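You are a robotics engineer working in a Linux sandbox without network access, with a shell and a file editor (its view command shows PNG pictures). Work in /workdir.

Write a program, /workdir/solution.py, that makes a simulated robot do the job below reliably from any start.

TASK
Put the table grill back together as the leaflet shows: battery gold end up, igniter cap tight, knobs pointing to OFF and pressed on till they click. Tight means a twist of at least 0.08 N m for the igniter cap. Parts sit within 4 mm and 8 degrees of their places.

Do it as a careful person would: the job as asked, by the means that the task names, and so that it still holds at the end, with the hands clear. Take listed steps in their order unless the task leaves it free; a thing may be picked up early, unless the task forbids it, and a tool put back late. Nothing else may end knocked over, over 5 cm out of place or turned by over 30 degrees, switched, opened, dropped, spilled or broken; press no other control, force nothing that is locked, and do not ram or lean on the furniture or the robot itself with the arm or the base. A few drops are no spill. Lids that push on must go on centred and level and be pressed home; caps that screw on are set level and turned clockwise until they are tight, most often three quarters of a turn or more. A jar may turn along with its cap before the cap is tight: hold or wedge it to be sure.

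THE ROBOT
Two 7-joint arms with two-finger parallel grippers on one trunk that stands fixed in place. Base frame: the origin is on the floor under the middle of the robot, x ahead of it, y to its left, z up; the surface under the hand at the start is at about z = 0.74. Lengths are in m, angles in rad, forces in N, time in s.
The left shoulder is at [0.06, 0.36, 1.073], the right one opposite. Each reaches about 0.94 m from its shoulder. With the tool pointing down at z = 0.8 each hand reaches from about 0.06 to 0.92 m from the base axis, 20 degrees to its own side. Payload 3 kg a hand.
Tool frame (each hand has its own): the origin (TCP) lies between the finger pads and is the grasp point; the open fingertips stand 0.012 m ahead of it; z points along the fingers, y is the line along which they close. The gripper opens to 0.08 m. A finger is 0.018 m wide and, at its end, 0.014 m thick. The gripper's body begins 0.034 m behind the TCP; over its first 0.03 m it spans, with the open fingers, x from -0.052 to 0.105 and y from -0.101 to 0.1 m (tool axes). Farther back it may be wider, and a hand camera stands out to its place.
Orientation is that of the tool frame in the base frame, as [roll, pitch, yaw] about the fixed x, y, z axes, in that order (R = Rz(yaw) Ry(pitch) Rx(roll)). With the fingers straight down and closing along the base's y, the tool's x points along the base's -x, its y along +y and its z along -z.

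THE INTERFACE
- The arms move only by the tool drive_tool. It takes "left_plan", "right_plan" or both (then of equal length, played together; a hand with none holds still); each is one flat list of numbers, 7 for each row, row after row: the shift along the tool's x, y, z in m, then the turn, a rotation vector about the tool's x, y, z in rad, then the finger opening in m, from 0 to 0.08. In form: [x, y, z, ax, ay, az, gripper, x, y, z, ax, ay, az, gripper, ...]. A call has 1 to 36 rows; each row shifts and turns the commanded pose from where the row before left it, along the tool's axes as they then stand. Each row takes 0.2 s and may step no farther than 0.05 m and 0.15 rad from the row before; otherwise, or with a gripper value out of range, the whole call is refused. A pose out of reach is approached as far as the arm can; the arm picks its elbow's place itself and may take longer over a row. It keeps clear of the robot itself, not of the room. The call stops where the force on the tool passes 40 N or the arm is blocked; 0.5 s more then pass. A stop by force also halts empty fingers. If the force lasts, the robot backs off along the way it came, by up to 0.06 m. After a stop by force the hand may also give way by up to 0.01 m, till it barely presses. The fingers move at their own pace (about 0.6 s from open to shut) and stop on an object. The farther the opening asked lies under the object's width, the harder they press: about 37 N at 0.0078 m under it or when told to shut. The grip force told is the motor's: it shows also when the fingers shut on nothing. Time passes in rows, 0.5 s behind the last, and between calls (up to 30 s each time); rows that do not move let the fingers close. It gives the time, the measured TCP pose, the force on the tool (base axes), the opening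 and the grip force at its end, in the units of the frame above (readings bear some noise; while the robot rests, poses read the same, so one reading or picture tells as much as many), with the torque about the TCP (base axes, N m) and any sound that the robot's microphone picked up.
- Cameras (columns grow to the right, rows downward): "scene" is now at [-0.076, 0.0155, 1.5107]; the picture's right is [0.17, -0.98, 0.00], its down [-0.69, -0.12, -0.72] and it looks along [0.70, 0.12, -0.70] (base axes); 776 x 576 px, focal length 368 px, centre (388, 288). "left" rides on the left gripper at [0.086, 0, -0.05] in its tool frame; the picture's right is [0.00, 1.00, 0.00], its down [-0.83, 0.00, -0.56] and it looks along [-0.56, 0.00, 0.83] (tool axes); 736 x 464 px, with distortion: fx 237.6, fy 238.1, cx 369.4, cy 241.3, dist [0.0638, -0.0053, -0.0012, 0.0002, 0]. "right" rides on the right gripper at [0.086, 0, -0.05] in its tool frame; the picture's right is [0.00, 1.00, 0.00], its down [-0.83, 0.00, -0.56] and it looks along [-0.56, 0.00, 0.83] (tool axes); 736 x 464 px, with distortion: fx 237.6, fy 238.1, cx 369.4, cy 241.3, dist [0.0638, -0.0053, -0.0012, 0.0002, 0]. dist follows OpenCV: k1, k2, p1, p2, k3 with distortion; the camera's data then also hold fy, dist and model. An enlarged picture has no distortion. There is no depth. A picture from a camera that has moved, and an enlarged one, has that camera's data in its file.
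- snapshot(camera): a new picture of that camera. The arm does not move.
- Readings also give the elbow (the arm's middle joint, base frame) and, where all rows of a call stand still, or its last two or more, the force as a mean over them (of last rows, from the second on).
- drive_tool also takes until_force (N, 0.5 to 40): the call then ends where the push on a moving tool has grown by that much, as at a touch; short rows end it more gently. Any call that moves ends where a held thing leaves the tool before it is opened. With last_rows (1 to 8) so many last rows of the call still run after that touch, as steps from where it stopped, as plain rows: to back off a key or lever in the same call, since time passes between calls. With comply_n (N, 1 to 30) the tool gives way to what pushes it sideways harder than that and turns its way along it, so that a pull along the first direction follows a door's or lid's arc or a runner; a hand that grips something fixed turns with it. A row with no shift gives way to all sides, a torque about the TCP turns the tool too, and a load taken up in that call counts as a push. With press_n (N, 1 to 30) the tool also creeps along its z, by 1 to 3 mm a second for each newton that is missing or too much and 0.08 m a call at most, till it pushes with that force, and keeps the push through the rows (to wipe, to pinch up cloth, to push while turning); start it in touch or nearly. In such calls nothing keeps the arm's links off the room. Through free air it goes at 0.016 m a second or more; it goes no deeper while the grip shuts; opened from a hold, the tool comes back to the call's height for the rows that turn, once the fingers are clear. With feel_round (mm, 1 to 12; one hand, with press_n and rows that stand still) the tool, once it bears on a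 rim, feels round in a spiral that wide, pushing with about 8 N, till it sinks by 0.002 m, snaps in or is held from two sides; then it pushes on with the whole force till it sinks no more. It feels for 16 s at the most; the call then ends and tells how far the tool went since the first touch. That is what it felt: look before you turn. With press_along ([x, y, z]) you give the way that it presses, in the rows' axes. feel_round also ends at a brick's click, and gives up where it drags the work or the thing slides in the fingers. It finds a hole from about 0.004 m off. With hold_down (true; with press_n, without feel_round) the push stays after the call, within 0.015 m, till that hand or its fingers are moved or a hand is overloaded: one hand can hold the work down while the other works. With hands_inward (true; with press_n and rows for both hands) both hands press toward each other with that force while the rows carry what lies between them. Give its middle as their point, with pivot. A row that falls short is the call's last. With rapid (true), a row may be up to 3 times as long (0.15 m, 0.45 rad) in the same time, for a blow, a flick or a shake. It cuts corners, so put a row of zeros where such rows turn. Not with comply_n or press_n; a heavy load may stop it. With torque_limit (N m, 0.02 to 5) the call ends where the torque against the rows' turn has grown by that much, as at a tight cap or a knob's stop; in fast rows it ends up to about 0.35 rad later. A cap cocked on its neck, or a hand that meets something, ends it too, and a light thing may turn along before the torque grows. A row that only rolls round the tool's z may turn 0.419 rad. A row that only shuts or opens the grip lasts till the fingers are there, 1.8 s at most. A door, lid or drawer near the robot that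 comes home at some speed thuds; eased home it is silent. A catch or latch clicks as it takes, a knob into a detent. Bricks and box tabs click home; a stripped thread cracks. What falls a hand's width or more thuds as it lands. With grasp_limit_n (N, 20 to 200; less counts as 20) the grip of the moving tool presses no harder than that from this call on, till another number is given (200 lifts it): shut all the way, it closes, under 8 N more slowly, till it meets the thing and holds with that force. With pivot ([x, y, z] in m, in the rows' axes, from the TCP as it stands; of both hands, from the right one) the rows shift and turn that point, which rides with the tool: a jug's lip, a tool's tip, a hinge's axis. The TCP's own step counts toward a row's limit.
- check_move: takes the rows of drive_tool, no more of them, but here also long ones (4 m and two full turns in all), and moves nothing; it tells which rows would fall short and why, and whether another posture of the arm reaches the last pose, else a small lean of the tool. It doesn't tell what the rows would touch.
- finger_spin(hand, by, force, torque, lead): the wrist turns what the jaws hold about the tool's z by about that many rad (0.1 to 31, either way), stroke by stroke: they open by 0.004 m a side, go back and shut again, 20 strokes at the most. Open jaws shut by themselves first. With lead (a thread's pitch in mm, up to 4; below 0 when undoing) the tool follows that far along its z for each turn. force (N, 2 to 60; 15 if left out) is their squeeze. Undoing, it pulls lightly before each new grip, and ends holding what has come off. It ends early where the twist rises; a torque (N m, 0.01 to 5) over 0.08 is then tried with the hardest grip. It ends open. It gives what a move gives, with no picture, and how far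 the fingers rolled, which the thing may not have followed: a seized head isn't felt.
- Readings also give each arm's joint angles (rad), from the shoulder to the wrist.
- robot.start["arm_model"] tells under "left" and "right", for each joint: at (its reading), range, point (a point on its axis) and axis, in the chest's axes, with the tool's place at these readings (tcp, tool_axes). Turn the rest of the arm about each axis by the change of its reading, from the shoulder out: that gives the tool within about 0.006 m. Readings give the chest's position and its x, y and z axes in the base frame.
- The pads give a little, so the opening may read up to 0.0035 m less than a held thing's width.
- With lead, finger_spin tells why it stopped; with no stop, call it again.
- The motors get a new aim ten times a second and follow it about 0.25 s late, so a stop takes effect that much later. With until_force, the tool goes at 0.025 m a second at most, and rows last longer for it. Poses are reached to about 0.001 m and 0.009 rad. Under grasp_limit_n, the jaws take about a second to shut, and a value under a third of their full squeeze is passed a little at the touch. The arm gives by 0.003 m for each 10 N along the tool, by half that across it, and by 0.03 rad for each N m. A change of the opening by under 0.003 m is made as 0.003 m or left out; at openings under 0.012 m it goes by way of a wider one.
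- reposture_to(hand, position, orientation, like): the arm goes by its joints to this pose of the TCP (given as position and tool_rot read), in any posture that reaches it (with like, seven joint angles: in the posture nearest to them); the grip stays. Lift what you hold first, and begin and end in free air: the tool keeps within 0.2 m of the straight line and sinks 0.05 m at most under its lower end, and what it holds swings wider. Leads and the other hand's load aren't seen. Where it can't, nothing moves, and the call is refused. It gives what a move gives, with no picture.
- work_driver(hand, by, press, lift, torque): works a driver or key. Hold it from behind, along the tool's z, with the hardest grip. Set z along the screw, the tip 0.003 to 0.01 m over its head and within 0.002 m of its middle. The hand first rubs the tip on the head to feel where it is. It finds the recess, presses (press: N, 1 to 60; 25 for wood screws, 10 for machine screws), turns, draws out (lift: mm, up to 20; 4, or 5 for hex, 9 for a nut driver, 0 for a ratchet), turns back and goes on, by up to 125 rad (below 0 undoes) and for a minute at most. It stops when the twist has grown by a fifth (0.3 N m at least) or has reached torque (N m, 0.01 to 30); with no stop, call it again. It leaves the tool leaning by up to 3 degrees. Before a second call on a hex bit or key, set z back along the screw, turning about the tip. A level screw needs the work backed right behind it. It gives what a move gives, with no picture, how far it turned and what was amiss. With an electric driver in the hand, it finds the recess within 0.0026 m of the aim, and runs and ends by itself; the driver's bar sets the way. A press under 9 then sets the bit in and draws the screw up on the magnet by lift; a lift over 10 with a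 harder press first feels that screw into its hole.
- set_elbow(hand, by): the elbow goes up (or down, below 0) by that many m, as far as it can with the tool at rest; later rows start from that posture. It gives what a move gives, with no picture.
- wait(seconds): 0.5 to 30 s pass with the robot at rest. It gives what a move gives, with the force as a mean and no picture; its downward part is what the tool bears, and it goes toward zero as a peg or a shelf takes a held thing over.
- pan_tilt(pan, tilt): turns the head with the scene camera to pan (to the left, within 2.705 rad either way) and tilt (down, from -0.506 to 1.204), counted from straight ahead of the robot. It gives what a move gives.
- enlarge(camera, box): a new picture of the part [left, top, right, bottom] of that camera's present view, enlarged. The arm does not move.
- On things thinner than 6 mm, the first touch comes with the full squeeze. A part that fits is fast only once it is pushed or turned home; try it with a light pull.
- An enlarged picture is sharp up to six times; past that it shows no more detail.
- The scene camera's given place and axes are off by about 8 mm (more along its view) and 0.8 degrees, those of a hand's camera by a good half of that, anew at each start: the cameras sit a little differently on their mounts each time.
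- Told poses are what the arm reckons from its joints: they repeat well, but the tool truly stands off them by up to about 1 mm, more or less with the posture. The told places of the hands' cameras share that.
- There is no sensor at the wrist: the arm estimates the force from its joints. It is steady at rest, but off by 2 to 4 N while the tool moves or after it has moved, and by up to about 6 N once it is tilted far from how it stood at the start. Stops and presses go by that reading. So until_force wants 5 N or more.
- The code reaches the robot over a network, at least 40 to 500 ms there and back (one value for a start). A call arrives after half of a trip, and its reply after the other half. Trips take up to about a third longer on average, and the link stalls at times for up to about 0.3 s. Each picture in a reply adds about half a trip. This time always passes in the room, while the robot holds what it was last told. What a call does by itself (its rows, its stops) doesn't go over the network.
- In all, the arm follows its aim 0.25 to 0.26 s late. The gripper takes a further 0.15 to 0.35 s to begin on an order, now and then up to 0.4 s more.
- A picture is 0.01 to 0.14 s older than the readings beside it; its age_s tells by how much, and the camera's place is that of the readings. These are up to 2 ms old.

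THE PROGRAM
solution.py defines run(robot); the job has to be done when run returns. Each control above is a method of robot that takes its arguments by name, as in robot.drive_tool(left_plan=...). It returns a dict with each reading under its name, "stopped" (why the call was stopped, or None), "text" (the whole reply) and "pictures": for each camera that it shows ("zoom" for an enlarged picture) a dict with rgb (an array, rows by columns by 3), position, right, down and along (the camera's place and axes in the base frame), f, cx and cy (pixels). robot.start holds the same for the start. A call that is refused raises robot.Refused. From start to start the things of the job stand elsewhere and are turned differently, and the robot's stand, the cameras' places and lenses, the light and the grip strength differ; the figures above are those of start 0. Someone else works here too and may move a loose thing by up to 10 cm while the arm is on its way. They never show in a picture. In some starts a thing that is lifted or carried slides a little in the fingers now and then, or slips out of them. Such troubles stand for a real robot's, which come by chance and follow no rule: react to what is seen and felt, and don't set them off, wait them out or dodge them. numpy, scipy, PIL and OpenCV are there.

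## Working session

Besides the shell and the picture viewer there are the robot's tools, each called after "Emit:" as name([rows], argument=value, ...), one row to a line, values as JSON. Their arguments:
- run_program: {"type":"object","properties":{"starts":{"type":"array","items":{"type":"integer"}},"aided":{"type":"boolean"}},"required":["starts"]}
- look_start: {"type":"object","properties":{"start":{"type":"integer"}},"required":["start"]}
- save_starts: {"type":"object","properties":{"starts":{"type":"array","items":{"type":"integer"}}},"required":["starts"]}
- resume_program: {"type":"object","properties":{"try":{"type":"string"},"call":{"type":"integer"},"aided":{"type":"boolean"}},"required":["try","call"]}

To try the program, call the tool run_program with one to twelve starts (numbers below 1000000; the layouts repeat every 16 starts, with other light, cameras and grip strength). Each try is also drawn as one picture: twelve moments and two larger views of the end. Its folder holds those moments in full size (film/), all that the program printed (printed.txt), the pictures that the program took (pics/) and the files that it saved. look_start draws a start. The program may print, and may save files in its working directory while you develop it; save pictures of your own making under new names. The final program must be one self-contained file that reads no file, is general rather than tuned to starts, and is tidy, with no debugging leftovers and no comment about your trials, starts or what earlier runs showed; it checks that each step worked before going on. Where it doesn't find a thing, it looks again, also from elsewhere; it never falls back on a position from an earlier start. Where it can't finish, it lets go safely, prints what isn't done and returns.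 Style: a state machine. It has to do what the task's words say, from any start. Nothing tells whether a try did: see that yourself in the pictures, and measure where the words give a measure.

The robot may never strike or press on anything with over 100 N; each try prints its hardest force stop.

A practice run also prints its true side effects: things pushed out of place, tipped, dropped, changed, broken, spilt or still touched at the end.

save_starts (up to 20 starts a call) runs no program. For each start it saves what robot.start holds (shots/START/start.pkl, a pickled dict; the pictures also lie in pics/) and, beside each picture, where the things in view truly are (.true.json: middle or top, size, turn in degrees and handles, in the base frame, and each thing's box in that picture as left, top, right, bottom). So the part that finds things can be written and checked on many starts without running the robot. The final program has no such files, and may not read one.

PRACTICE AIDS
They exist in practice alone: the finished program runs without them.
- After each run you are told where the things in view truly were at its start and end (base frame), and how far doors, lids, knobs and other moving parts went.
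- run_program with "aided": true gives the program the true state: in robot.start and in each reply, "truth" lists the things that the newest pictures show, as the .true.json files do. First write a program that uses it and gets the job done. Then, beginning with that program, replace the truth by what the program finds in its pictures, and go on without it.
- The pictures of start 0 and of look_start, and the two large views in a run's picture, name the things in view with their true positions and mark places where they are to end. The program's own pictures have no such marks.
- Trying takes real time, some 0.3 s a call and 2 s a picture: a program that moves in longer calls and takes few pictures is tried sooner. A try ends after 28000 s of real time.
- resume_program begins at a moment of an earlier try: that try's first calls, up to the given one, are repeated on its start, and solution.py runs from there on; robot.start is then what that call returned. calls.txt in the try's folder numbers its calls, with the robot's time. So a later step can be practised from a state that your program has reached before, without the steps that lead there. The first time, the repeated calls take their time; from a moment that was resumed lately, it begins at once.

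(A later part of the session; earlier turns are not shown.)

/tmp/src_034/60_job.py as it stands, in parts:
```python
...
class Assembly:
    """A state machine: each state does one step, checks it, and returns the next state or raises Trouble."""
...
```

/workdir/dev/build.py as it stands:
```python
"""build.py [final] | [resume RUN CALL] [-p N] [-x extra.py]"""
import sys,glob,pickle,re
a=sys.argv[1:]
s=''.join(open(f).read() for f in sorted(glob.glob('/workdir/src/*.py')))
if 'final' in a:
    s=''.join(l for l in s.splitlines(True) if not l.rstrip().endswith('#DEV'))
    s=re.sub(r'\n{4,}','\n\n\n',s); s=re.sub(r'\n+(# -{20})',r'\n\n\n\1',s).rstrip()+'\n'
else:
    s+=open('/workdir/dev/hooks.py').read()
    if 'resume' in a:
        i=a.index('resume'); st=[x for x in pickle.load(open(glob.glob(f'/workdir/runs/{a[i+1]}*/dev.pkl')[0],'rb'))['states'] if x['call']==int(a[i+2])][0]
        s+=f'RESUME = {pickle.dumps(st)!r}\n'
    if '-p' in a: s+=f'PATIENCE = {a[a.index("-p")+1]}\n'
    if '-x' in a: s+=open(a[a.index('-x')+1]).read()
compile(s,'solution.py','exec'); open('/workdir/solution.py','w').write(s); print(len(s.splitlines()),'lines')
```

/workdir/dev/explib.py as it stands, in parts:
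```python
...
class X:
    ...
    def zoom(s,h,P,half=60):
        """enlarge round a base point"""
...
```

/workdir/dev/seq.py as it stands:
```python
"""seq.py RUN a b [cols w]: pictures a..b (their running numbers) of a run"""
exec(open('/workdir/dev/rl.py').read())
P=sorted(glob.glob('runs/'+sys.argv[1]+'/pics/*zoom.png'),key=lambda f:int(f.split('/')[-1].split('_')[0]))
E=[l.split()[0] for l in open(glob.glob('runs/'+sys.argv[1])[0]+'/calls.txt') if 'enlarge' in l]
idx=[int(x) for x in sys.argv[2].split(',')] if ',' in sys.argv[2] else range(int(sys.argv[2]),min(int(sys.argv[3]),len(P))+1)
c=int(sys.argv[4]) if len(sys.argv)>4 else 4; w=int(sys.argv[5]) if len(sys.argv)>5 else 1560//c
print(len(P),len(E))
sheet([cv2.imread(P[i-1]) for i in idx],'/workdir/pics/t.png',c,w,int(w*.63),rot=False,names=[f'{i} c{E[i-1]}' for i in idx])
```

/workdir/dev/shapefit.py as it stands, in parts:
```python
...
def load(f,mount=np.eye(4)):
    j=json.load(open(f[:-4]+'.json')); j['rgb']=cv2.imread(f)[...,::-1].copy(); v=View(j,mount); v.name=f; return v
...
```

View /workdir/pics/t.png

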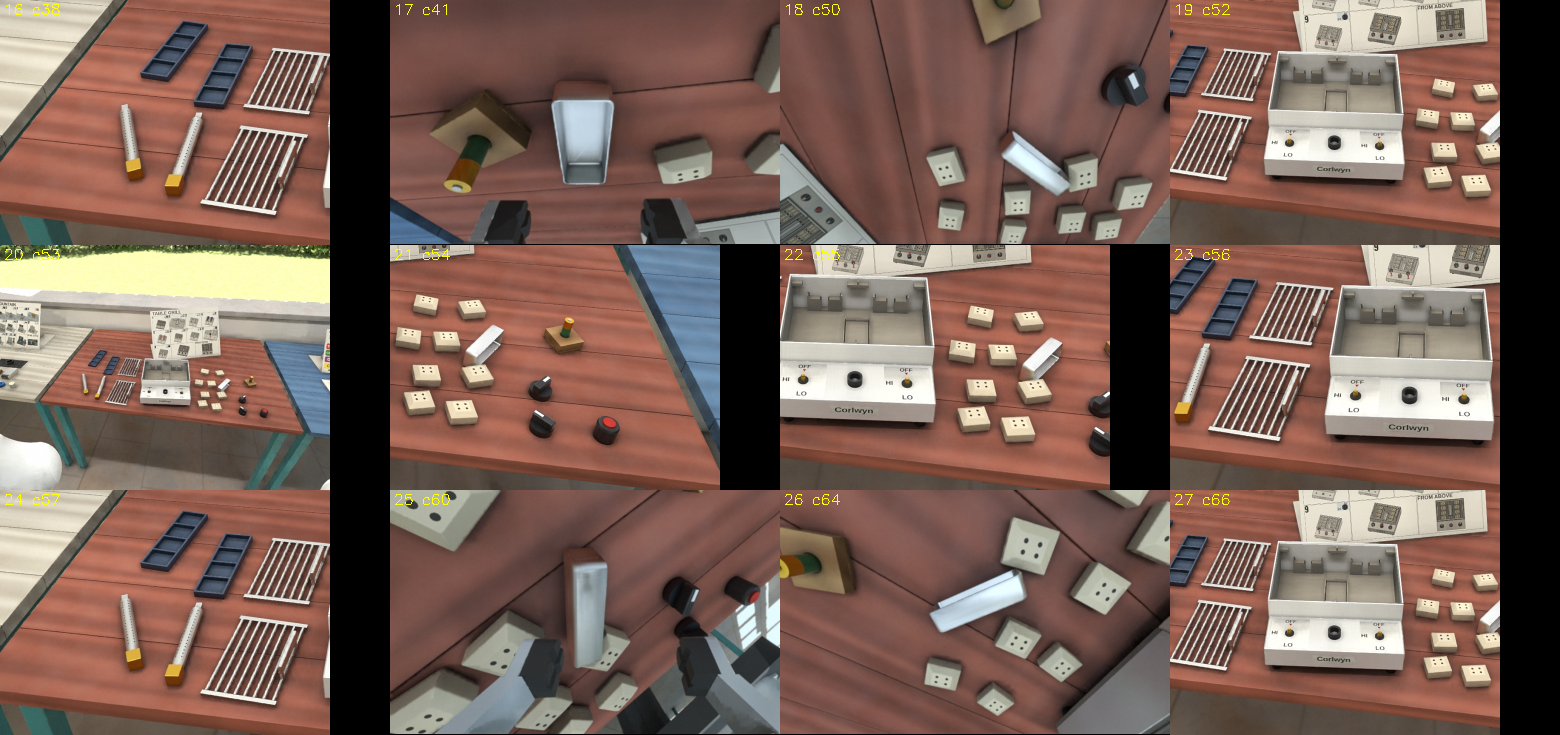

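```bash
cd /workdir && cat src/25_kinds.py; grep -n -A8 "^CUP_SHAPE\|^TRAY_SHAPE\|^BURNER_SHAPE" src/20_shapes.py | cut -c1-140 | head -40
```

```text
# ---------------------------------------------------------------- how the parts are held and where they go

FINGERS_DOWN = np.diag([-1.0, 1.0, -1.0])
TIP = 12.4 * MM


def tool_pose(place, heading=0.0, roll=0.0, lean=0.0):
    """Fingers down and closing along y; then leant about that line (tips forward), rolled and turned."""
    pose = frame(place)
    pose[:3, :3] = Rotation.from_euler("ZXY", [heading, roll, -lean]).as_matrix() @ FINGERS_DOWN
    return pose


@dataclass(eq=False)
class Grip:
    pose: np.ndarray  # of the tool, in the part's axes
    width: float
    opening: float
    cost: float


@dataclass(eq=False)
class Kind:
    """A sort of thing, lying a certain way up."""
    name: str
    shape: Shape
    colour: int  # by which it is spotted
    turns: int = 1  # it is the same again after this share of a full turn
    grips: list = field(default_factory=list)
    tops: list = field(default_factory=list)  # spots (mm) by which fingertips can slide it along
    entry: float = 0.0  # this far over its seat it first meets its guides
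    drop: float = 0.0  # it may be let go this far over its seat
    makeshifts: list = field(default_factory=list)  # grips for when none of the proper ones will do
    then: "Kind" = None  # if the part has tumbled: how it lies after the next turn toward upright,
    tipping: np.ndarray = None  # the pose, in the axes of that, in which it is let go,
    rest: np.ndarray = field(default_factory=frame)  # and the part's own axes

    @property
    def part(self):
        return self.then.part if self.then else self

    def likes(self, pose):
        """The poses that are as good as this one."""
        return [pose @ frame(yaw=2 * math.pi * k / self.turns) for k in range(self.turns)]


@dataclass(eq=False)
class Thing:
    kind: Kind
    pose: np.ndarray
    tries: int = 0  # to move it


def corners_of(thing):
    return apply(thing.pose, thing.kind.shape.corners)


def bodies(things):
    return [(thing.kind.shape, thing.pose) for thing in things]


def grips(width, floor, yaws=(0,), offsets=(0,), leans=range(-35, 36, 5), y=0.0, balance=0.0, cost=0.0):
    """Grips across a width (mm) with the fingers' lowest corner at the height floor, offset along the part's x."""
    made = []
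    for yaw, offset, lean, gap in itertools.product(yaws, offsets, leans, (6, 3.5)):
        sine = math.sin(lean * DEG)
        tips = frame([offset * MM, y * MM, 0], yaw * DEG) @ tool_pose(
            [8 * sine * MM, 0, (floor + 9 * abs(sine)) * MM], lean=lean * DEG)
        made.append(Grip(tips @ frame([0, 0, -TIP]), width * MM, max(width + 2 * gap, 13) * MM,
                         cost + (lean / 30) ** 2 + ((offset - balance) / 45) ** 2 + 0.4 * (gap < 6)))
    return made


def rolled(upright, height, angle):
    """The same grips, also rolled both ways round a tube that lies along x at that height (mm)."""
    axis = frame([0, 0, height * MM])
    return [Grip(axis @ frame(roll=roll) @ inv(axis) @ grip.pose, grip.width, grip.opening, grip.cost + abs(roll))
            for grip in upright for roll in (0, angle * DEG, -angle * DEG)]


def tumbled(then, up, short, turns, proper, makeshifts=()):
    """The kind of a part that lies with its direction up on top.

    A turn that raises the side +x makes it lie as then; it falls the last degrees (short) by itself.
    """
    up, next_up = unit(np.array(up, float)), then.rest[2, :3]
    across, rest = unit(np.cross(up, next_up)), np.eye(4)
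    rest[:3, :3] = np.cross(across, up), across, up
    corners = apply(rest, then.part.shape.corners)
    rest[:3, 3] = -corners.min(0) - np.ptp(corners, axis=0) * [0.5, 0.5, 0]
    shape, tipping = then.part.shape.moved(rest), then.rest @ inv(rest) @ frame(pitch=short * DEG)
    tipping[2, 3] -= apply(tipping, shape.corners)[:, 2].min()
    tops = [(0, 0, shape.high[2] / MM)] if shape.high[2] < 0.05 else []
    return Kind(then.name, shape, then.colour, turns, proper, tops, 0, 4 * MM, makeshifts, then, tipping, rest)


def turning_grips(width, floor, *offsets, y=0.0):
    return grips(width, floor, (0, 180), offsets, range(-55, 56, 5), y, offsets[0])


GRILL = Kind("grill", GRILL_SHAPE, STEEL, makeshifts=grips(22, 62, offsets=(PANEL_X,), balance=PANEL_X))
LEAFLET = Kind("leaflet", LEAFLET_SHAPE, STEEL)
HOLDER = Kind("battery holder", HOLDER_SHAPE, WOOD, 4)
CUP = Kind("grease cup", CUP_SHAPE, STEEL, 2, grips(35.8, 8, offsets=range(-30, 31, 10)), [(0, 0, 1)],
           4 * MM, 12 * MM, rolled(grips(41, 12, offsets=(-38, -30, 30, 38)), 15, 12))
BURNER = Kind("burner", BURNER_SHAPE, GOLD, 1,
              rolled(grips(17.9, 6.5, (0, 180), range(-42, 29, 14), balance=-10), 11, 8), [(-10, 0, 20)],
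              23 * MM, 19 * MM, grips(19.4, 6, (0, 180), (-66,)))
TRAY = Kind("tray", TRAY_SHAPE, BLUE, 2, grips(49.8, 2, offsets=range(-60, 61, 15)),
            [(k * POCKET, 0, 4) for k in (-1.5, -0.5, 0.5, 1.5)], 8 * MM, 6 * MM)
BRIQUETTE = Kind("briquette", BRIQUETTE_SHAPE, BEIGE, 2,
                 grips(40.9, 7, offsets=(-8, 0, 8)) + grips(33.1, 7, (90,), cost=0.5),
                 [(0, y, 23.5) for y in (0, 4, -4)], 8 * MM, 4.5 * MM,
                 [grip for yaw in range(0, 180, 10)
                  for grip in grips(np.abs(frame(yaw=yaw * DEG)[0, :2]) @ (40.9, 33.1), 7, (yaw,), cost=0.5)])
GRATE = Kind("grate", GRATE_SHAPE, STEEL, 1, grips(5.2, 17, (0, 180), range(-24, 25, 12), y=-48.6),
             [(0, 14, 7.1), (55, 14, 7.1), (-55, 14, 7.1)], 10 * MM, 2 * MM)
BATTERY = Kind("battery", BATTERY_SHAPE, GREEN, 24, grips(14, 37), [], 39 * MM, 15 * MM)
CAP = Kind("igniter cap", CAP_SHAPE, BLACK, 24, grips(30.9, 13), [], 11 * MM)
KNOB = Kind("knob", KNOB_SHAPE, BLACK, 1, grips(11, 13, (0, 180)), [(0, 0, 27.2)], 10 * MM, 0,
            grips(34, 2.5, range(0, 360, 15), cost=0.5))
RAKE_GRIPS = [grip for grip in grips(5.2, 17, (0, 180), (-24, 24), range(-50, 51, 5), y=-48.6)
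              if grip.pose[0, 2] * np.sign(grip.pose[0, 3]) < -0.2]
BURNER_ON_END = tumbled(BURNER, (1, 0, 0), 0, 1, turning_grips(17.9, 116, 5))
BRIQUETTE_ON_SIDE = tumbled(BRIQUETTE, (1, 0, 0), 15, 1, turning_grips(40.9, 11, 5), grips(23.5, 10, (90, 270)))
CAP_ON_SIDE = tumbled(CAP, (1, 0, 0), 10, 1, turning_grips(30.9, 4, 3), grips(32, 4, (90, 270)))
TUMBLED = [
    BURNER_ON_END, BRIQUETTE_ON_SIDE, CAP_ON_SIDE,
    *(tumbled(BURNER_ON_END, up, 0, 1, turning_grips(17.9, 2, 25, 45, y=-0.8 * up[1]),
              grips(17.9, 3, (0, 180), (-40, -10), y=-0.8 * up[1])) for up in ((0, 1, 0), (0, -1, 0), (0, 0, -1))),
    tumbled(BRIQUETTE, (0, 1, 0), 15, 1, turning_grips(33.1, 14, 5), grips(23.5, 14, (90, 270))),
    tumbled(BRIQUETTE_ON_SIDE, (0, 0, -1), 5, 2, turning_grips(40.9, 5, 7), grips(33.1, 7, (90,))),
    tumbled(CAP_ON_SIDE, (0, 0, -1), 10, 24, turning_grips(30.9, 10, 1)),
    tumbled(BATTERY, (1, 0, 0), 0, 1, turning_grips(14, 1.5, 14),
            grips(14, 3, (0, 180), range(-24, 25, 12)) + grips(50.7, 2, (90, 270))),
    *(tumbled(KNOB, (0, side * 0.785, -0.62), 43, 1, turning_grips(34, 7, 2), grips(34, 7, (90, 270)))
      for side in (1, -1)),
    *(tumbled(KNOB, (side, 0, 0), 30, 1, turning_grips(34, 7, -6), grips(27.2, 7, (90, 270))) for side in (1, -1))]


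@dataclass(eq=False)
class Seat:
    kind: Kind
    pose: np.ndarray  # in the axes of the grill, or of the part on the seat that it lies in
    within: "Seat" = None
    thing: Thing = None


def leaflet_seats():
    """Every part's place, in the order of the leaflet's steps."""
    def seat(kind, x, y, z, yaw=0.0, within=None):
        return Seat(kind, frame(np.array([x, y, z]) * MM, yaw), within)

    trays = [seat(TRAY, BAY_X, y, 54.8) for y in (BAY_Y, -BAY_Y)]
    return [seat(CUP, BAY_X, 0, 28), seat(BURNER, BAY_X, BAY_Y, 31), seat(BURNER, BAY_X, -BAY_Y, 31), *trays,
            *[seat(BRIQUETTE, (k - 1.5) * POCKET, 0, 4, within=tray) for tray in trays for k in range(4)],
            seat(GRATE, BAY_X, BAY_Y, 87.8, math.pi), seat(GRATE, BAY_X, -BAY_Y, 87.8),
            seat(BATTERY, PANEL_X, 0, 33.5), seat(CAP, PANEL_X, 0, 60),
            seat(KNOB, PANEL_X, STEM_Y, 61.5), seat(KNOB, PANEL_X, -STEM_Y, 61.5)]
66:CUP_SHAPE = Shape([Solid([oblong(89.7, 35.8, z, corner=4.4) for z in (0, 21.6)], traced="top"),
67-                   Solid([oblong(86.8, 33.3, z, corner=3.1) for z in (21.6, 21.8)], traced="top")])
68:BURNER_SHAPE = Shape([box(-78.3, -56.9, -9.6, 9.6, 0, 20.4, GOLD), box(64.2, 78.4, -4.7, 4.7, 0, 14.4),
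69-                      rod([(8.9, -56.9), (8.9, 61.6), (7.8, 64.2)], 0, 11, 24, 0.6)])
70-BATTERY_SHAPE = Shape([post([(5.3, 0), (6.8, 1.5), (6.8, 34.2)], GREEN, "outline"),
71-                       post([(6.9, 34.5), (6.9, 49.2)], GOLD), post([(2.6, 49.2), (2.6, 50.7)], count=16)], 1.0)
72-HOLDER_SHAPE = Shape([box(-22.4, 22.4, -22.4, 22.4, 0, 19.7, WOOD)])
73-CAP_SHAPE = Shape([post([(15.45, 0), (15.45, 25.8), (14, 28.9)], BLACK), post([(9, 29.1), (8.55, 32)], RED)], 1.0)
74-KNOB_SHAPE = Shape([post([(17, 0), (17, 11.6)], BLACK), box(1.9, 15.3, -2.15, 2.15, 27.2, 27.4, traced="top"),
75-                    Solid([oblong(31.4, 11, 11.6, corner=1), oblong(31.4, 11, 26.2, corner=1),
76-                           oblong(29.4, 9, 27.2, corner=0.3)], BLACK, "outline")], 1.0)
```

```bash
cd /workdir && python3 dev/seq.py 034_start117 30 53 4 390; cp pics/t.png pics/t2.png; python3 - <<'E'
import glob,json
for r in ('115','117'):
    d=f'runs/034_start{r}'
    P=sorted(glob.glob(d+'/pics/*zoom.json'),key=lambda f:int(f.split('/')[-1].split('_')[0]))
    E=[l.split()[0] for l in open(d+'/calls.txt') if 'enlarge' in l]
    print(r,' '.join(f"{i+1}:c{E[i]}" for i,p in enumerate(P) if json.load(open(p))['position'][2]<1.3 and i<170))
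E
python3 dev/seq.py 034_start115 20 43 4 390
```

```text
168 168
115 2:c8 3:c10 4:c13 5:c16 6:c21 7:c23 8:c26 9:c29 17:c41 18:c48 19:c54 20:c59 21:c66 22:c68 23:c74 24:c77 25:c84 26:c86 27:c92 28:c95 29:c104 36:c114 37:c118 44:c128 45:c132 52:c142 53:c146 60:c156 61:c160 68:c171 69:c175 76:c185 77:c189 84:c199 85:c203 92:c213 93:c217 100:c227 107:c242 108:c246 115:c256 116:c260 123:c270 124:c277 125:c283 126:c288 127:c296 128:c302 129:c305 130:c312 131:c314 132:c320 133:c323 134:c326 135:c333 136:c335 137:c341 138:c344 139:c351 140:c353 141:c359 142:c362 143:c365 144:c372 145:c374 146:c380 147:c383 148:c390 149:c392 150:c398 151:c401 152:c408 153:c410 154:c416 155:c421 156:c428 157:c430 158:c436 159:c439 160:c446 161:c452 162:c456 163:c463 164:c465 165:c471 166:c477 167:c488 168:c492 169:c499 170:c501
117 2:c8 3:c10 4:c13 5:c16 6:c21 7:c23 8:c26 9:c29 17:c41 18:c48 19:c50 20:c55 21:c57 22:c63 23:c67 24:c74 25:c76 26:c82 27:c85 28:c92 29:c94 30:c100 31:c103 32:c106 33:c109 34:c117 41:c127 42:c136 49:c146 50:c149 51:c152 52:c155 53:c158 54:c161 55:c164 56:c167 57:c170 58:c173 59:c176 60:c179 61:c183 62:c186 63:c189 64:c192 65:c195 66:c198 67:c201 68:c204 69:c208 70:c215 71:c217 72:c222 73:c224 74:c230 75:c232 76:c239 77:c242 78:c245 79:c250 80:c257 81:c263 82:c266 83:c273 84:c279 85:c284 86:c291 87:c297 88:c301 95:c311 96:c314 97:c317 98:c321 99:c324 100:c329 101:c332 102:c335 103:c338 104:c342 105:c346 106:c350 107:c354 108:c358 109:c362 110:c366 111:c370 112:c374 113:c377 114:c380 115:c385 122:c395 123:c398 124:c401 125:c405 126:c408 127:c413 128:c416 129:c419 130:c422 131:c426 132:c430 133:c434 134:c438 135:c442 136:c446 137:c450 138:c454 139:c458 140:c461 141:c464 142:c469 149:c479 150:c482 151:c485 152:c489 153:c492 154:c497 155:c500 156:c503 157:c506 158:c510 159:c514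 160:c518 161:c522 162:c526 163:c530 164:c534 165:c538 166:c542 167:c545 168:c548
216 216
```

View /workdir/pics/t.png

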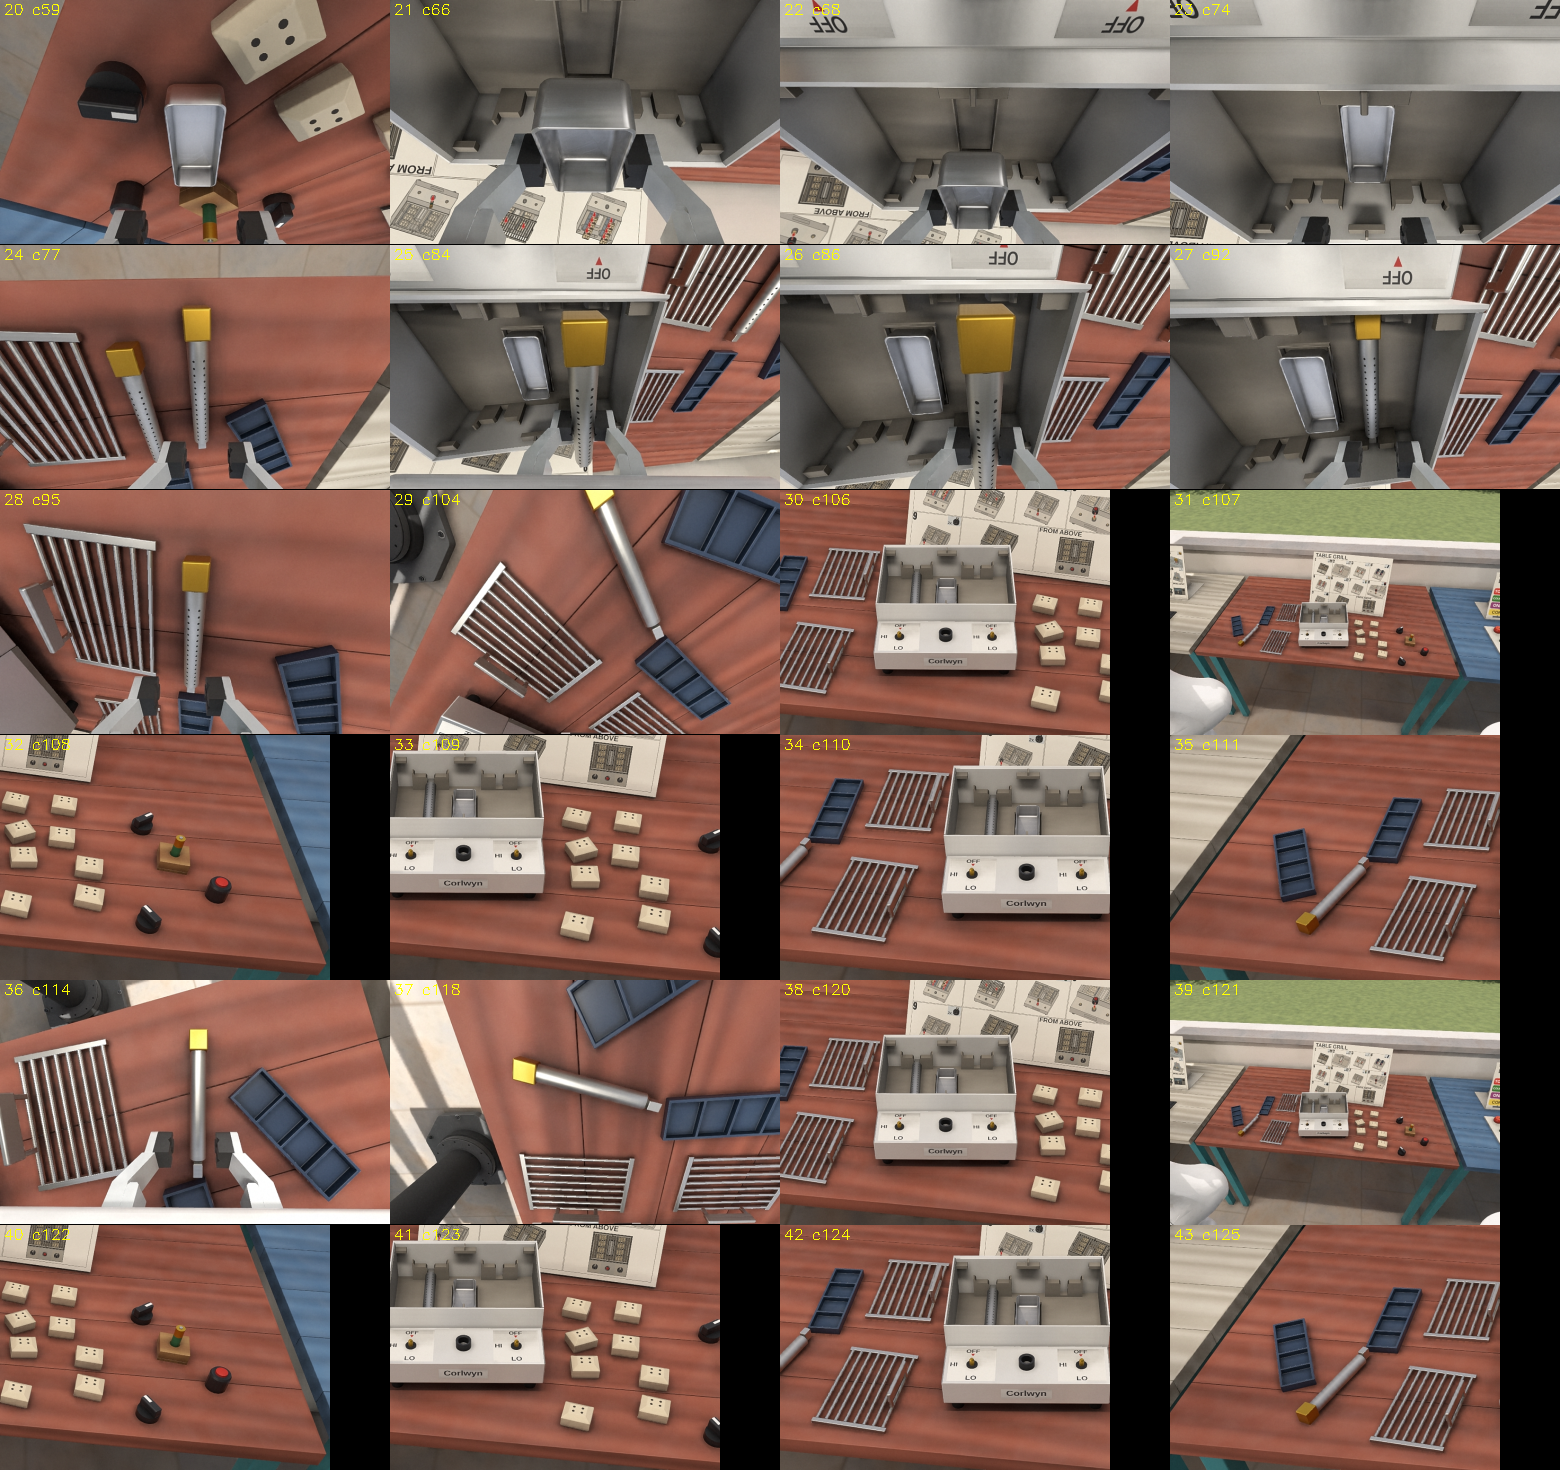

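View /workdir/pics/t2.png

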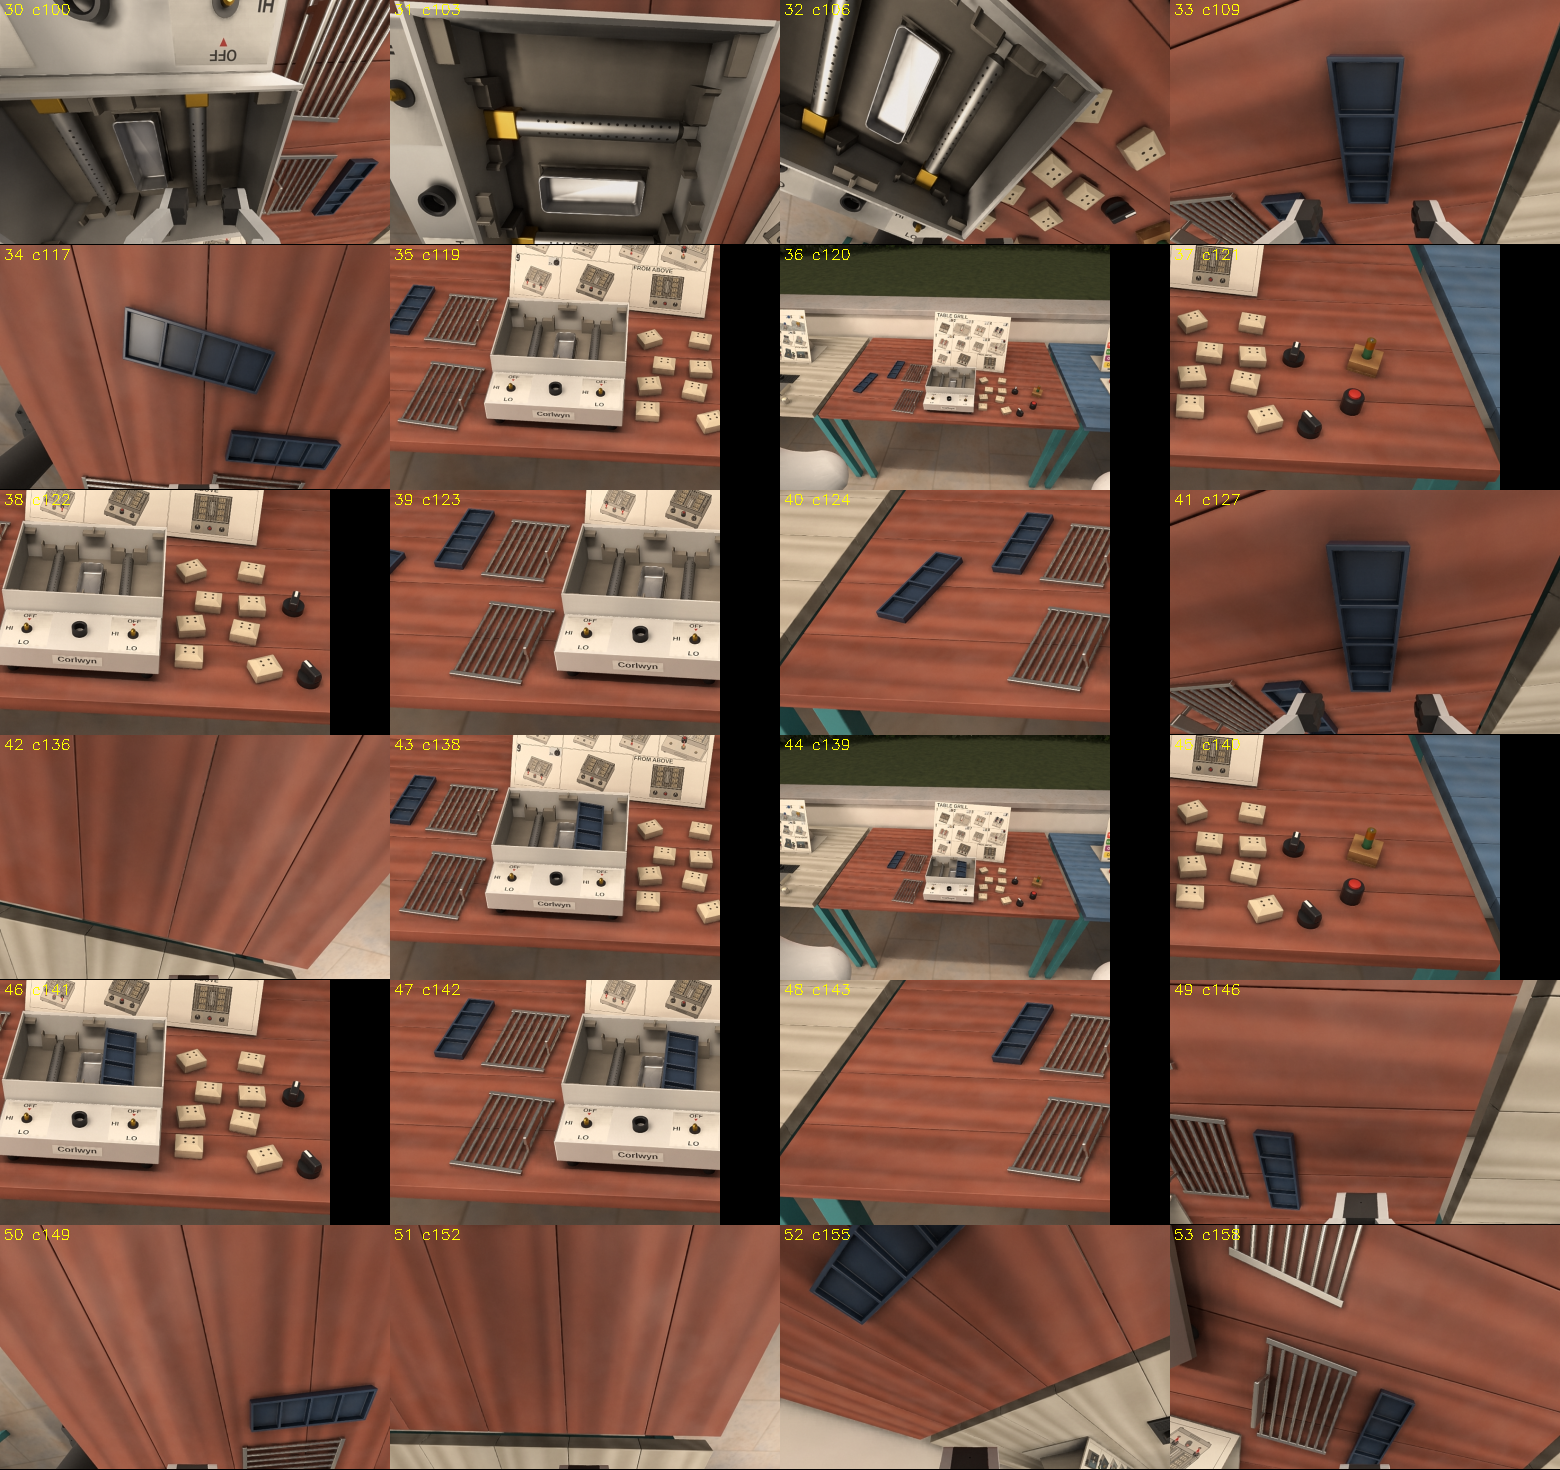

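```bash
cd /workdir && python3 dev/seq.py 034_start115 92,93,100,106,107,108,115,116,123,124,125,126,127,128,129,130 4 390; awk '$1>=225 && $1<=330 {printf "%s:%s%s ", $1,$2,substr($4,1,1)}' runs/034_start115/calls.txt; echo; awk '$1>=108 && $1<=137 {printf "%s:%s%s ", $1,$2,substr($4,1,1)}' runs/034_start117/calls.txt; echo; grep -h -B3 "TROUBLE.*\(not arrived\|not come along\)" runs/02[7]*/log.txt runs/03[12]*/log.txt | grep -v "err\|^--\|after call" | cut -c1-250 | sed 's/| [a-z]* joints allow.*//' | head -40
```

```text
216 216
225:677.2d 226:678.6w 227:679.0e 228:682.3d 229:685.4d 230:686.9d 231:688.4d 232:690.2w 233:695.0d 234:695.4e 235:696.3e 236:699.8e 237:703.9e 238:704.6e 239:708.6e 240:716.6d 241:718.0w 242:718.3e 243:720.5w 244:724.0d 245:725.4w 246:725.8e 247:730.3d 248:730.7e 249:731.5e 250:735.1e 251:739.2e 252:739.8e 253:743.9e 254:750.7d 255:752.1w 256:752.4e 257:754.6w 258:757.3d 259:758.7w 260:759.0e 261:767.1d 262:767.6e 263:768.4e 264:771.2e 265:775.5e 266:776.2e 267:780.3e 268:788.0d 269:789.4w 270:789.8e 271:793.2d 272:796.3d 273:797.8d 274:799.6d 275:806.9d 276:808.3w 277:808.6e 278:810.2d 279:813.3d 280:814.8d 281:816.7d 282:818.1w 283:818.5e 284:821.2s 285:829.3d 286:831.8d 287:833.2w 288:833.5e 289:836.9d 290:839.8d 291:841.2d 292:843.1d 293:851.3d 294:852.5d 295:854.0w 296:854.4e 297:856.7d 298:859.5d 299:861.0d 300:862.9d 301:864.3w 302:864.7e 303:869.6d 304:870.9w 305:871.3e 306:874.6d 307:877.7d 308:879.2d 309:881.1d 310:885.2d 311:886.6w 312:886.9e 313:888.7w 314:889.1e 315:892.6d 316:895.7d 317:897.2d 318:899.1d 319:900.5w 320:900.9e 321:906.4d 322:907.7w 323:908.1e 324:915.4d 325:916.9w 326:917.3e 327:920.5d 328:923.4d 329:925.3d 330:927.0d 
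108:246.9w 109:247.2e 110:250.4d 111:253.2d 112:255.2d 113:256.8d 114:258.6w 115:262.7d 116:264.1w 117:264.4e 118:269.6d 119:269.9e 120:270.7e 121:273.5e 122:277.8e 123:278.4e 124:282.8e 125:289.5d 126:290.9w 127:291.2e 128:294.4d 129:297.4d 130:299.3d 131:301.2d 132:305.9d 133:307.7w 134:312.5d 135:313.8w 136:314.1e 137:319.5d 
  c84 t180 l 1 {'grasp_limit_n': 200} z=19.4 w=17.0 F [-1.6 -0.7  1.1] e1.23 j3=0.1  left joints allow a turn about the tool's z of: [3.84, -2.793]
  c85 t181 l 4  z=59.4 w=0.0 F [-0.9  0.8 -0.4] e1.25 j3=0.1 stopped in row 4 (left hand): the held thing left the tool; the commanded pose is now the measured one left joints allow a turn about the tool's z of: [3.84, -2.793] | stopped in row 4 (lef
  TROUBLE the burner has not come along
  c402 t880 l 27  z=143.7 w=0.0 F [0.4 1.7 0.6] e1.33 j3=0.2 stopped in row 4 (left hand): the held thing left the tool; the commanded pose is now the measured one left joints allow a turn about the tool's z of: [4.189, -2.793] | stopped in row 4 (le
  TROUBLE the grate has not arrived
  c182 t368 l 29  z=135.4 w=0.0 F [-0.6 -0.7  0.3] e1.28 j3=-0.1 stopped in row 13 (left hand): the held thing left the tool; the commanded pose is now the measured one left joints allow a turn about the tool's z of: [2.618, -3.84] | stopped in row 1
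  TROUBLE the briquette has not arrived
  c346 t719 l 1 {'grasp_limit_n': 200} z=19.2 w=39.8 F [ 0.2 -0.2  0.4] e1.23 j3=0.3  left joints allow a turn about the tool's z of: [3.84, -2.967]
  c347 t721 l 5  z=59.1 w=29.6 F [-0.6  1.5  1.3] e1.26 j3=0.3 stopped in row 5 (left hand): the held thing left the tool; the commanded pose is now the measured one left joints allow a turn about the tool's z of: [3.84, -2.967] | stopped in row 5 (l
  TROUBLE the briquette has not come along
  c460 t945 l 28  z=145.0 w=0.0 F [0.2 1.1 0.7] e1.34 j3=0.3 stopped in row 5 (left hand): the held thing left the tool; the commanded pose is now the measured one left joints allow a turn about the tool's z of: [4.014, -2.443] | stopped in row 5 (le
  TROUBLE the grate has not arrived
  c102 t243 l 1 {'grasp_limit_n': 200} z=20.3 w=16.9 F [-0.5 -1.7  0.9] e1.28 j3=0.1  left joints allow a turn about the tool's z of: [4.189, -2.793]
  c103 t245 l 5  z=60.0 w=0.0 F [-0.5 -1.1 -0.5] e1.30 j3=0.1 stopped in row 5 (left hand): the held thing left the tool; the commanded pose is now the measured one left joints allow a turn about the tool's z of: [4.189, -2.793] | stopped in row 5 (l
  TROUBLE the burner has not come along
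  c427 t895 r 18  z=166.2 w=0.0 F [-1.8  0.8  0.4] e1.28 j3=0.2 stopped in row 11 (right hand): the held thing left the tool; the commanded pose is now the measured one right joints allow a turn about the tool's z of: [2.443, -4.189] | heard: thud | 
  TROUBLE the battery has not arrived
  c80 t166 l 13  z=137.0 w=12.4 F [ 0.1 -0.6 -1.3] e1.20 j3=0.2 stopped in row 4 (left hand): the held thing left the tool; the commanded pose is now the measured one left joints allow a turn about the tool's z of: [5.585, -0.349] | stopped in row 4 
  TROUBLE the grease cup has not arrived
  c358 t739 r 1 {'grasp_limit_n': 200} z=21.8 w=47.5 F [ 1.2  1.  -1.7] e1.05 j3=0.5  right joints allow a turn about the tool's z of: [3.142, -2.967]
  c359 t740 r 5  z=61.1 w=19.0 F [-0.3  2.4 -2.3] e1.09 j3=0.5 stopped in row 5 (right hand): the held thing left the tool; the commanded pose is now the measured one right joints allow a turn about the tool's z of: [3.142, -3.142] | stopped in row 5
  TROUBLE the briquette has not come along
  c160 t339 r 1 {'grasp_limit_n': 200} z=22.4 w=39.9 F [ 2.  -0.6  1.5] e1.22 j3=0.2  right joints allow a turn about the tool's z of: [2.443, -4.189]
  c161 t340 r 5  z=62.2 w=29.6 F [1.2 1.1 0.5] e1.25 j3=0.2 stopped in row 5 (right hand): the held thing left the tool; the commanded pose is now the measured one right joints allow a turn about the tool's z of: [2.443, -4.189] | stopped in row 5 (r
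  TROUBLE the briquette has not come along
  c216 t474 r 1 {'grasp_limit_n': 200} z=22.0 w=39.9 F [ 0.6 -1.3  1.4] e1.20 j3=0.4  right joints allow a turn about the tool's z of: [2.094, -4.363]
  c217 t475 r 4  z=61.1 w=8.7 F [ 1.9 -0.2  1. ] e1.22 j3=0.4 stopped in row 4 (right hand): the held thing left the tool; the commanded pose is now the measured one right joints allow a turn about the tool's z of: [1.92, -4.363] | stopped in row 4 (
  TROUBLE the briquette has not come along
  c374 t790 l 1 {'grasp_limit_n': 200} z=29.9 w=6.1 F [-0.3 -3.6  0.1] e1.25 j3=0.2  left joints allow a turn about the tool's z of: [4.538, -2.443]
  c375 t791 l 5  z=66.9 w=0.0 F [ 0.3 -2.1 -1.9] e1.27 j3=0.3 stopped in row 5 (left hand): the held thing left the tool; the commanded pose is now the measured one left joints allow a turn about the tool's z of: [4.538, -2.443] | stopped in row 5 (l
  TROUBLE the grate has not come along
  c47 t123 r 15  z=124.8 w=28.8 F [-0.3  0.9 -0.3] e1.25 j3=0.3 stopped in row 4 (right hand): the held thing left the tool; the commanded pose is now the measured one right joints allow a turn about the tool's z of: [2.618, -3.84] | heard: thud | st
  TROUBLE the grease cup has not arrived
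```

View /workdir/pics/t.png

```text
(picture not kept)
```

```bash
cd /workdir && python3 dev/seq.py 034_start115 92,93,100,106,107,108,115,116,123,124,125,126,127,128,129,130 0 4 390
```

```text
216 216
```

View /workdir/pics/t.png

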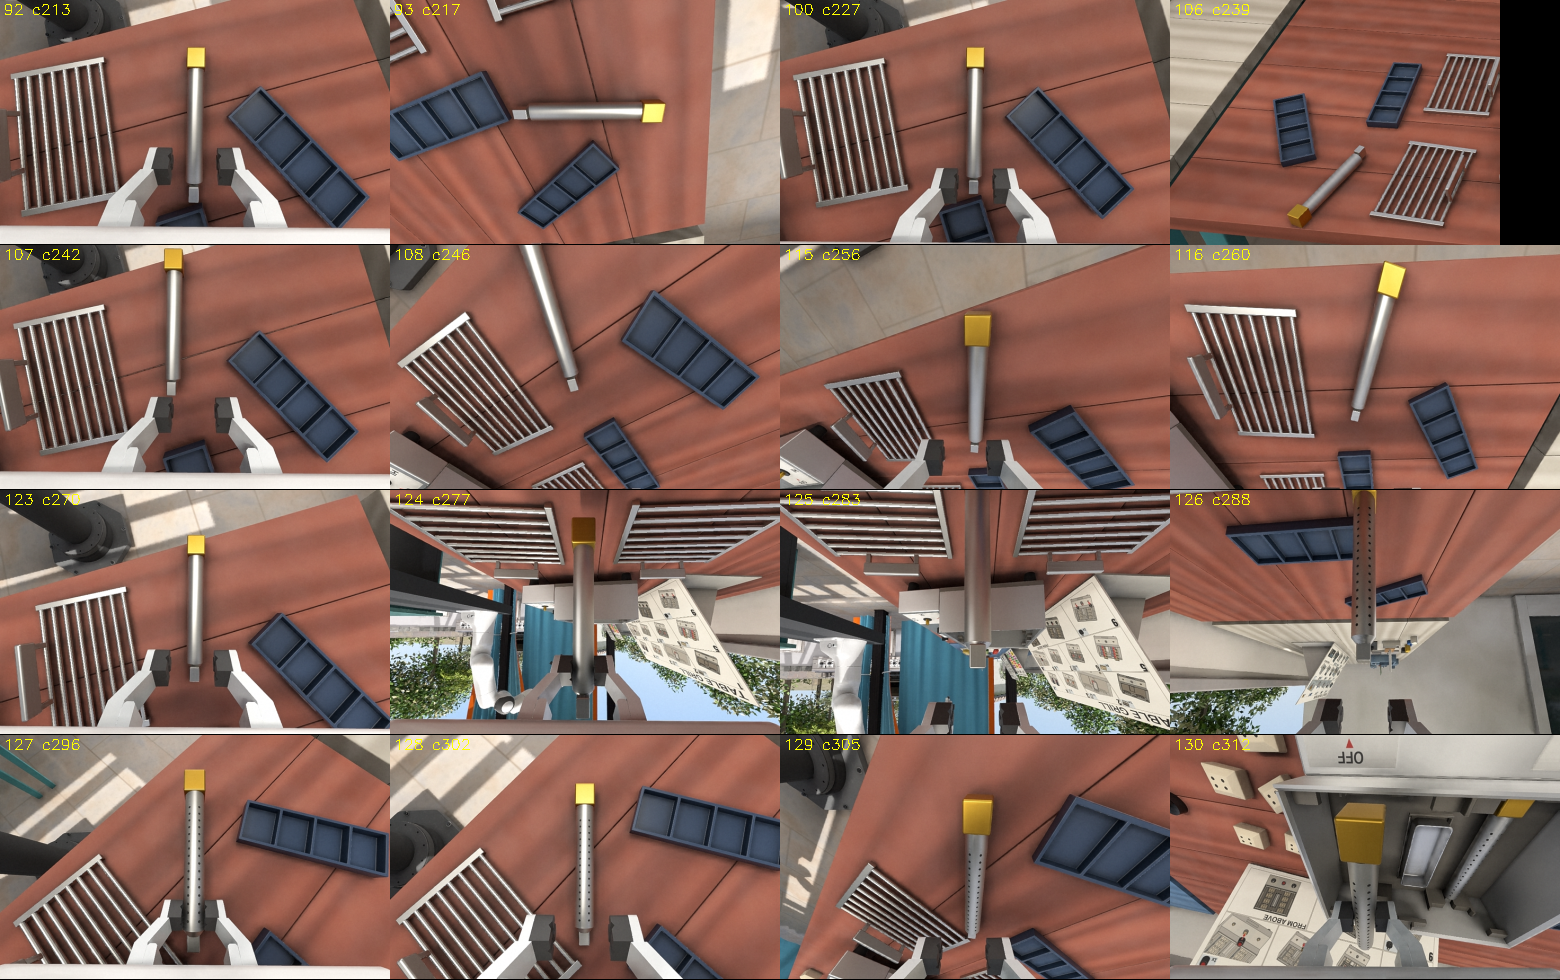

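```bash
cd /workdir && cat dev/x_stop.py dev/x_until.py dev/x_chaos.py; cat > dev/x_trays.py <<'E'

_choose = Assembly.choose
def _choose2(self):
    if all(s.thing for s in self.bench.seats[:5]) or _N["call"] > 330: return None
    return _choose(self)
Assembly.choose = _choose2
E
python3 dev/build.py -p 13 -x dev/x_trays.py
```

```text
def _stop(self): _STATES.append(_snap(self))
_stop.__name__ = "choose"; Assembly.choose = _stop

_choose = Assembly.choose
def _c(self):
    if sum(bool(s.thing) for s in self.bench.seats) >= UNTIL: return self.finish
    return _choose(self)
_c.__name__ = "choose"; Assembly.choose = _c
UNTIL = 3

import random
P_DROP = {"grease cup": .4, "burner": .45, "tray": .4, "briquette": .15, "grate": .35, "battery": .6, "igniter cap": .6, "knob": .45}
_grasp = Assembly.grasp; _C = dict(row=None, rnd=None, seen=[])
def _g(self):
    _C["rnd"] = rnd = _C["rnd"] or random.Random(int(self.bench.grill.pose[0, 3] * 1e7)); k = self.thing.kind
    _C["row"] = None
    if not k.then and _C["seen"].count(k.name) < 1 + (k is BRIQUETTE) and rnd.random() < P_DROP[k.name]:
        _C["row"] = rnd.choice([2, 3, 4, 4, 5, 6, 7, 9, 12]); _C["seen"].append(k.name); note("  CHAOS planned", k.name, _C["row"])
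    return _grasp(self)
_g.__name__ = "grasp"; Assembly.grasp = _g
_drive = Hand.drive
def _d(self, rows, **o):
    if _C["row"] is None or not self.holds or o: return _drive(self, rows, **o)
    n = _C["row"]
    if n > len(rows): _C["row"] -= len(rows); return _drive(self, rows, **o)
    _C["row"] = None; w = max(self.width + 0.008, 0.013)
    _drive(self, rows[:n - 1] + [r[:6] + [w] for r in rows[n - 1:n + 1]]); note("  CHAOS dropped"); _drive(self, [[0] * 6 + [w]] * 2); _drive(self, [[0] * 7]); return False
Hand.drive = _d
PATIENCE = 32
2224 lines
```

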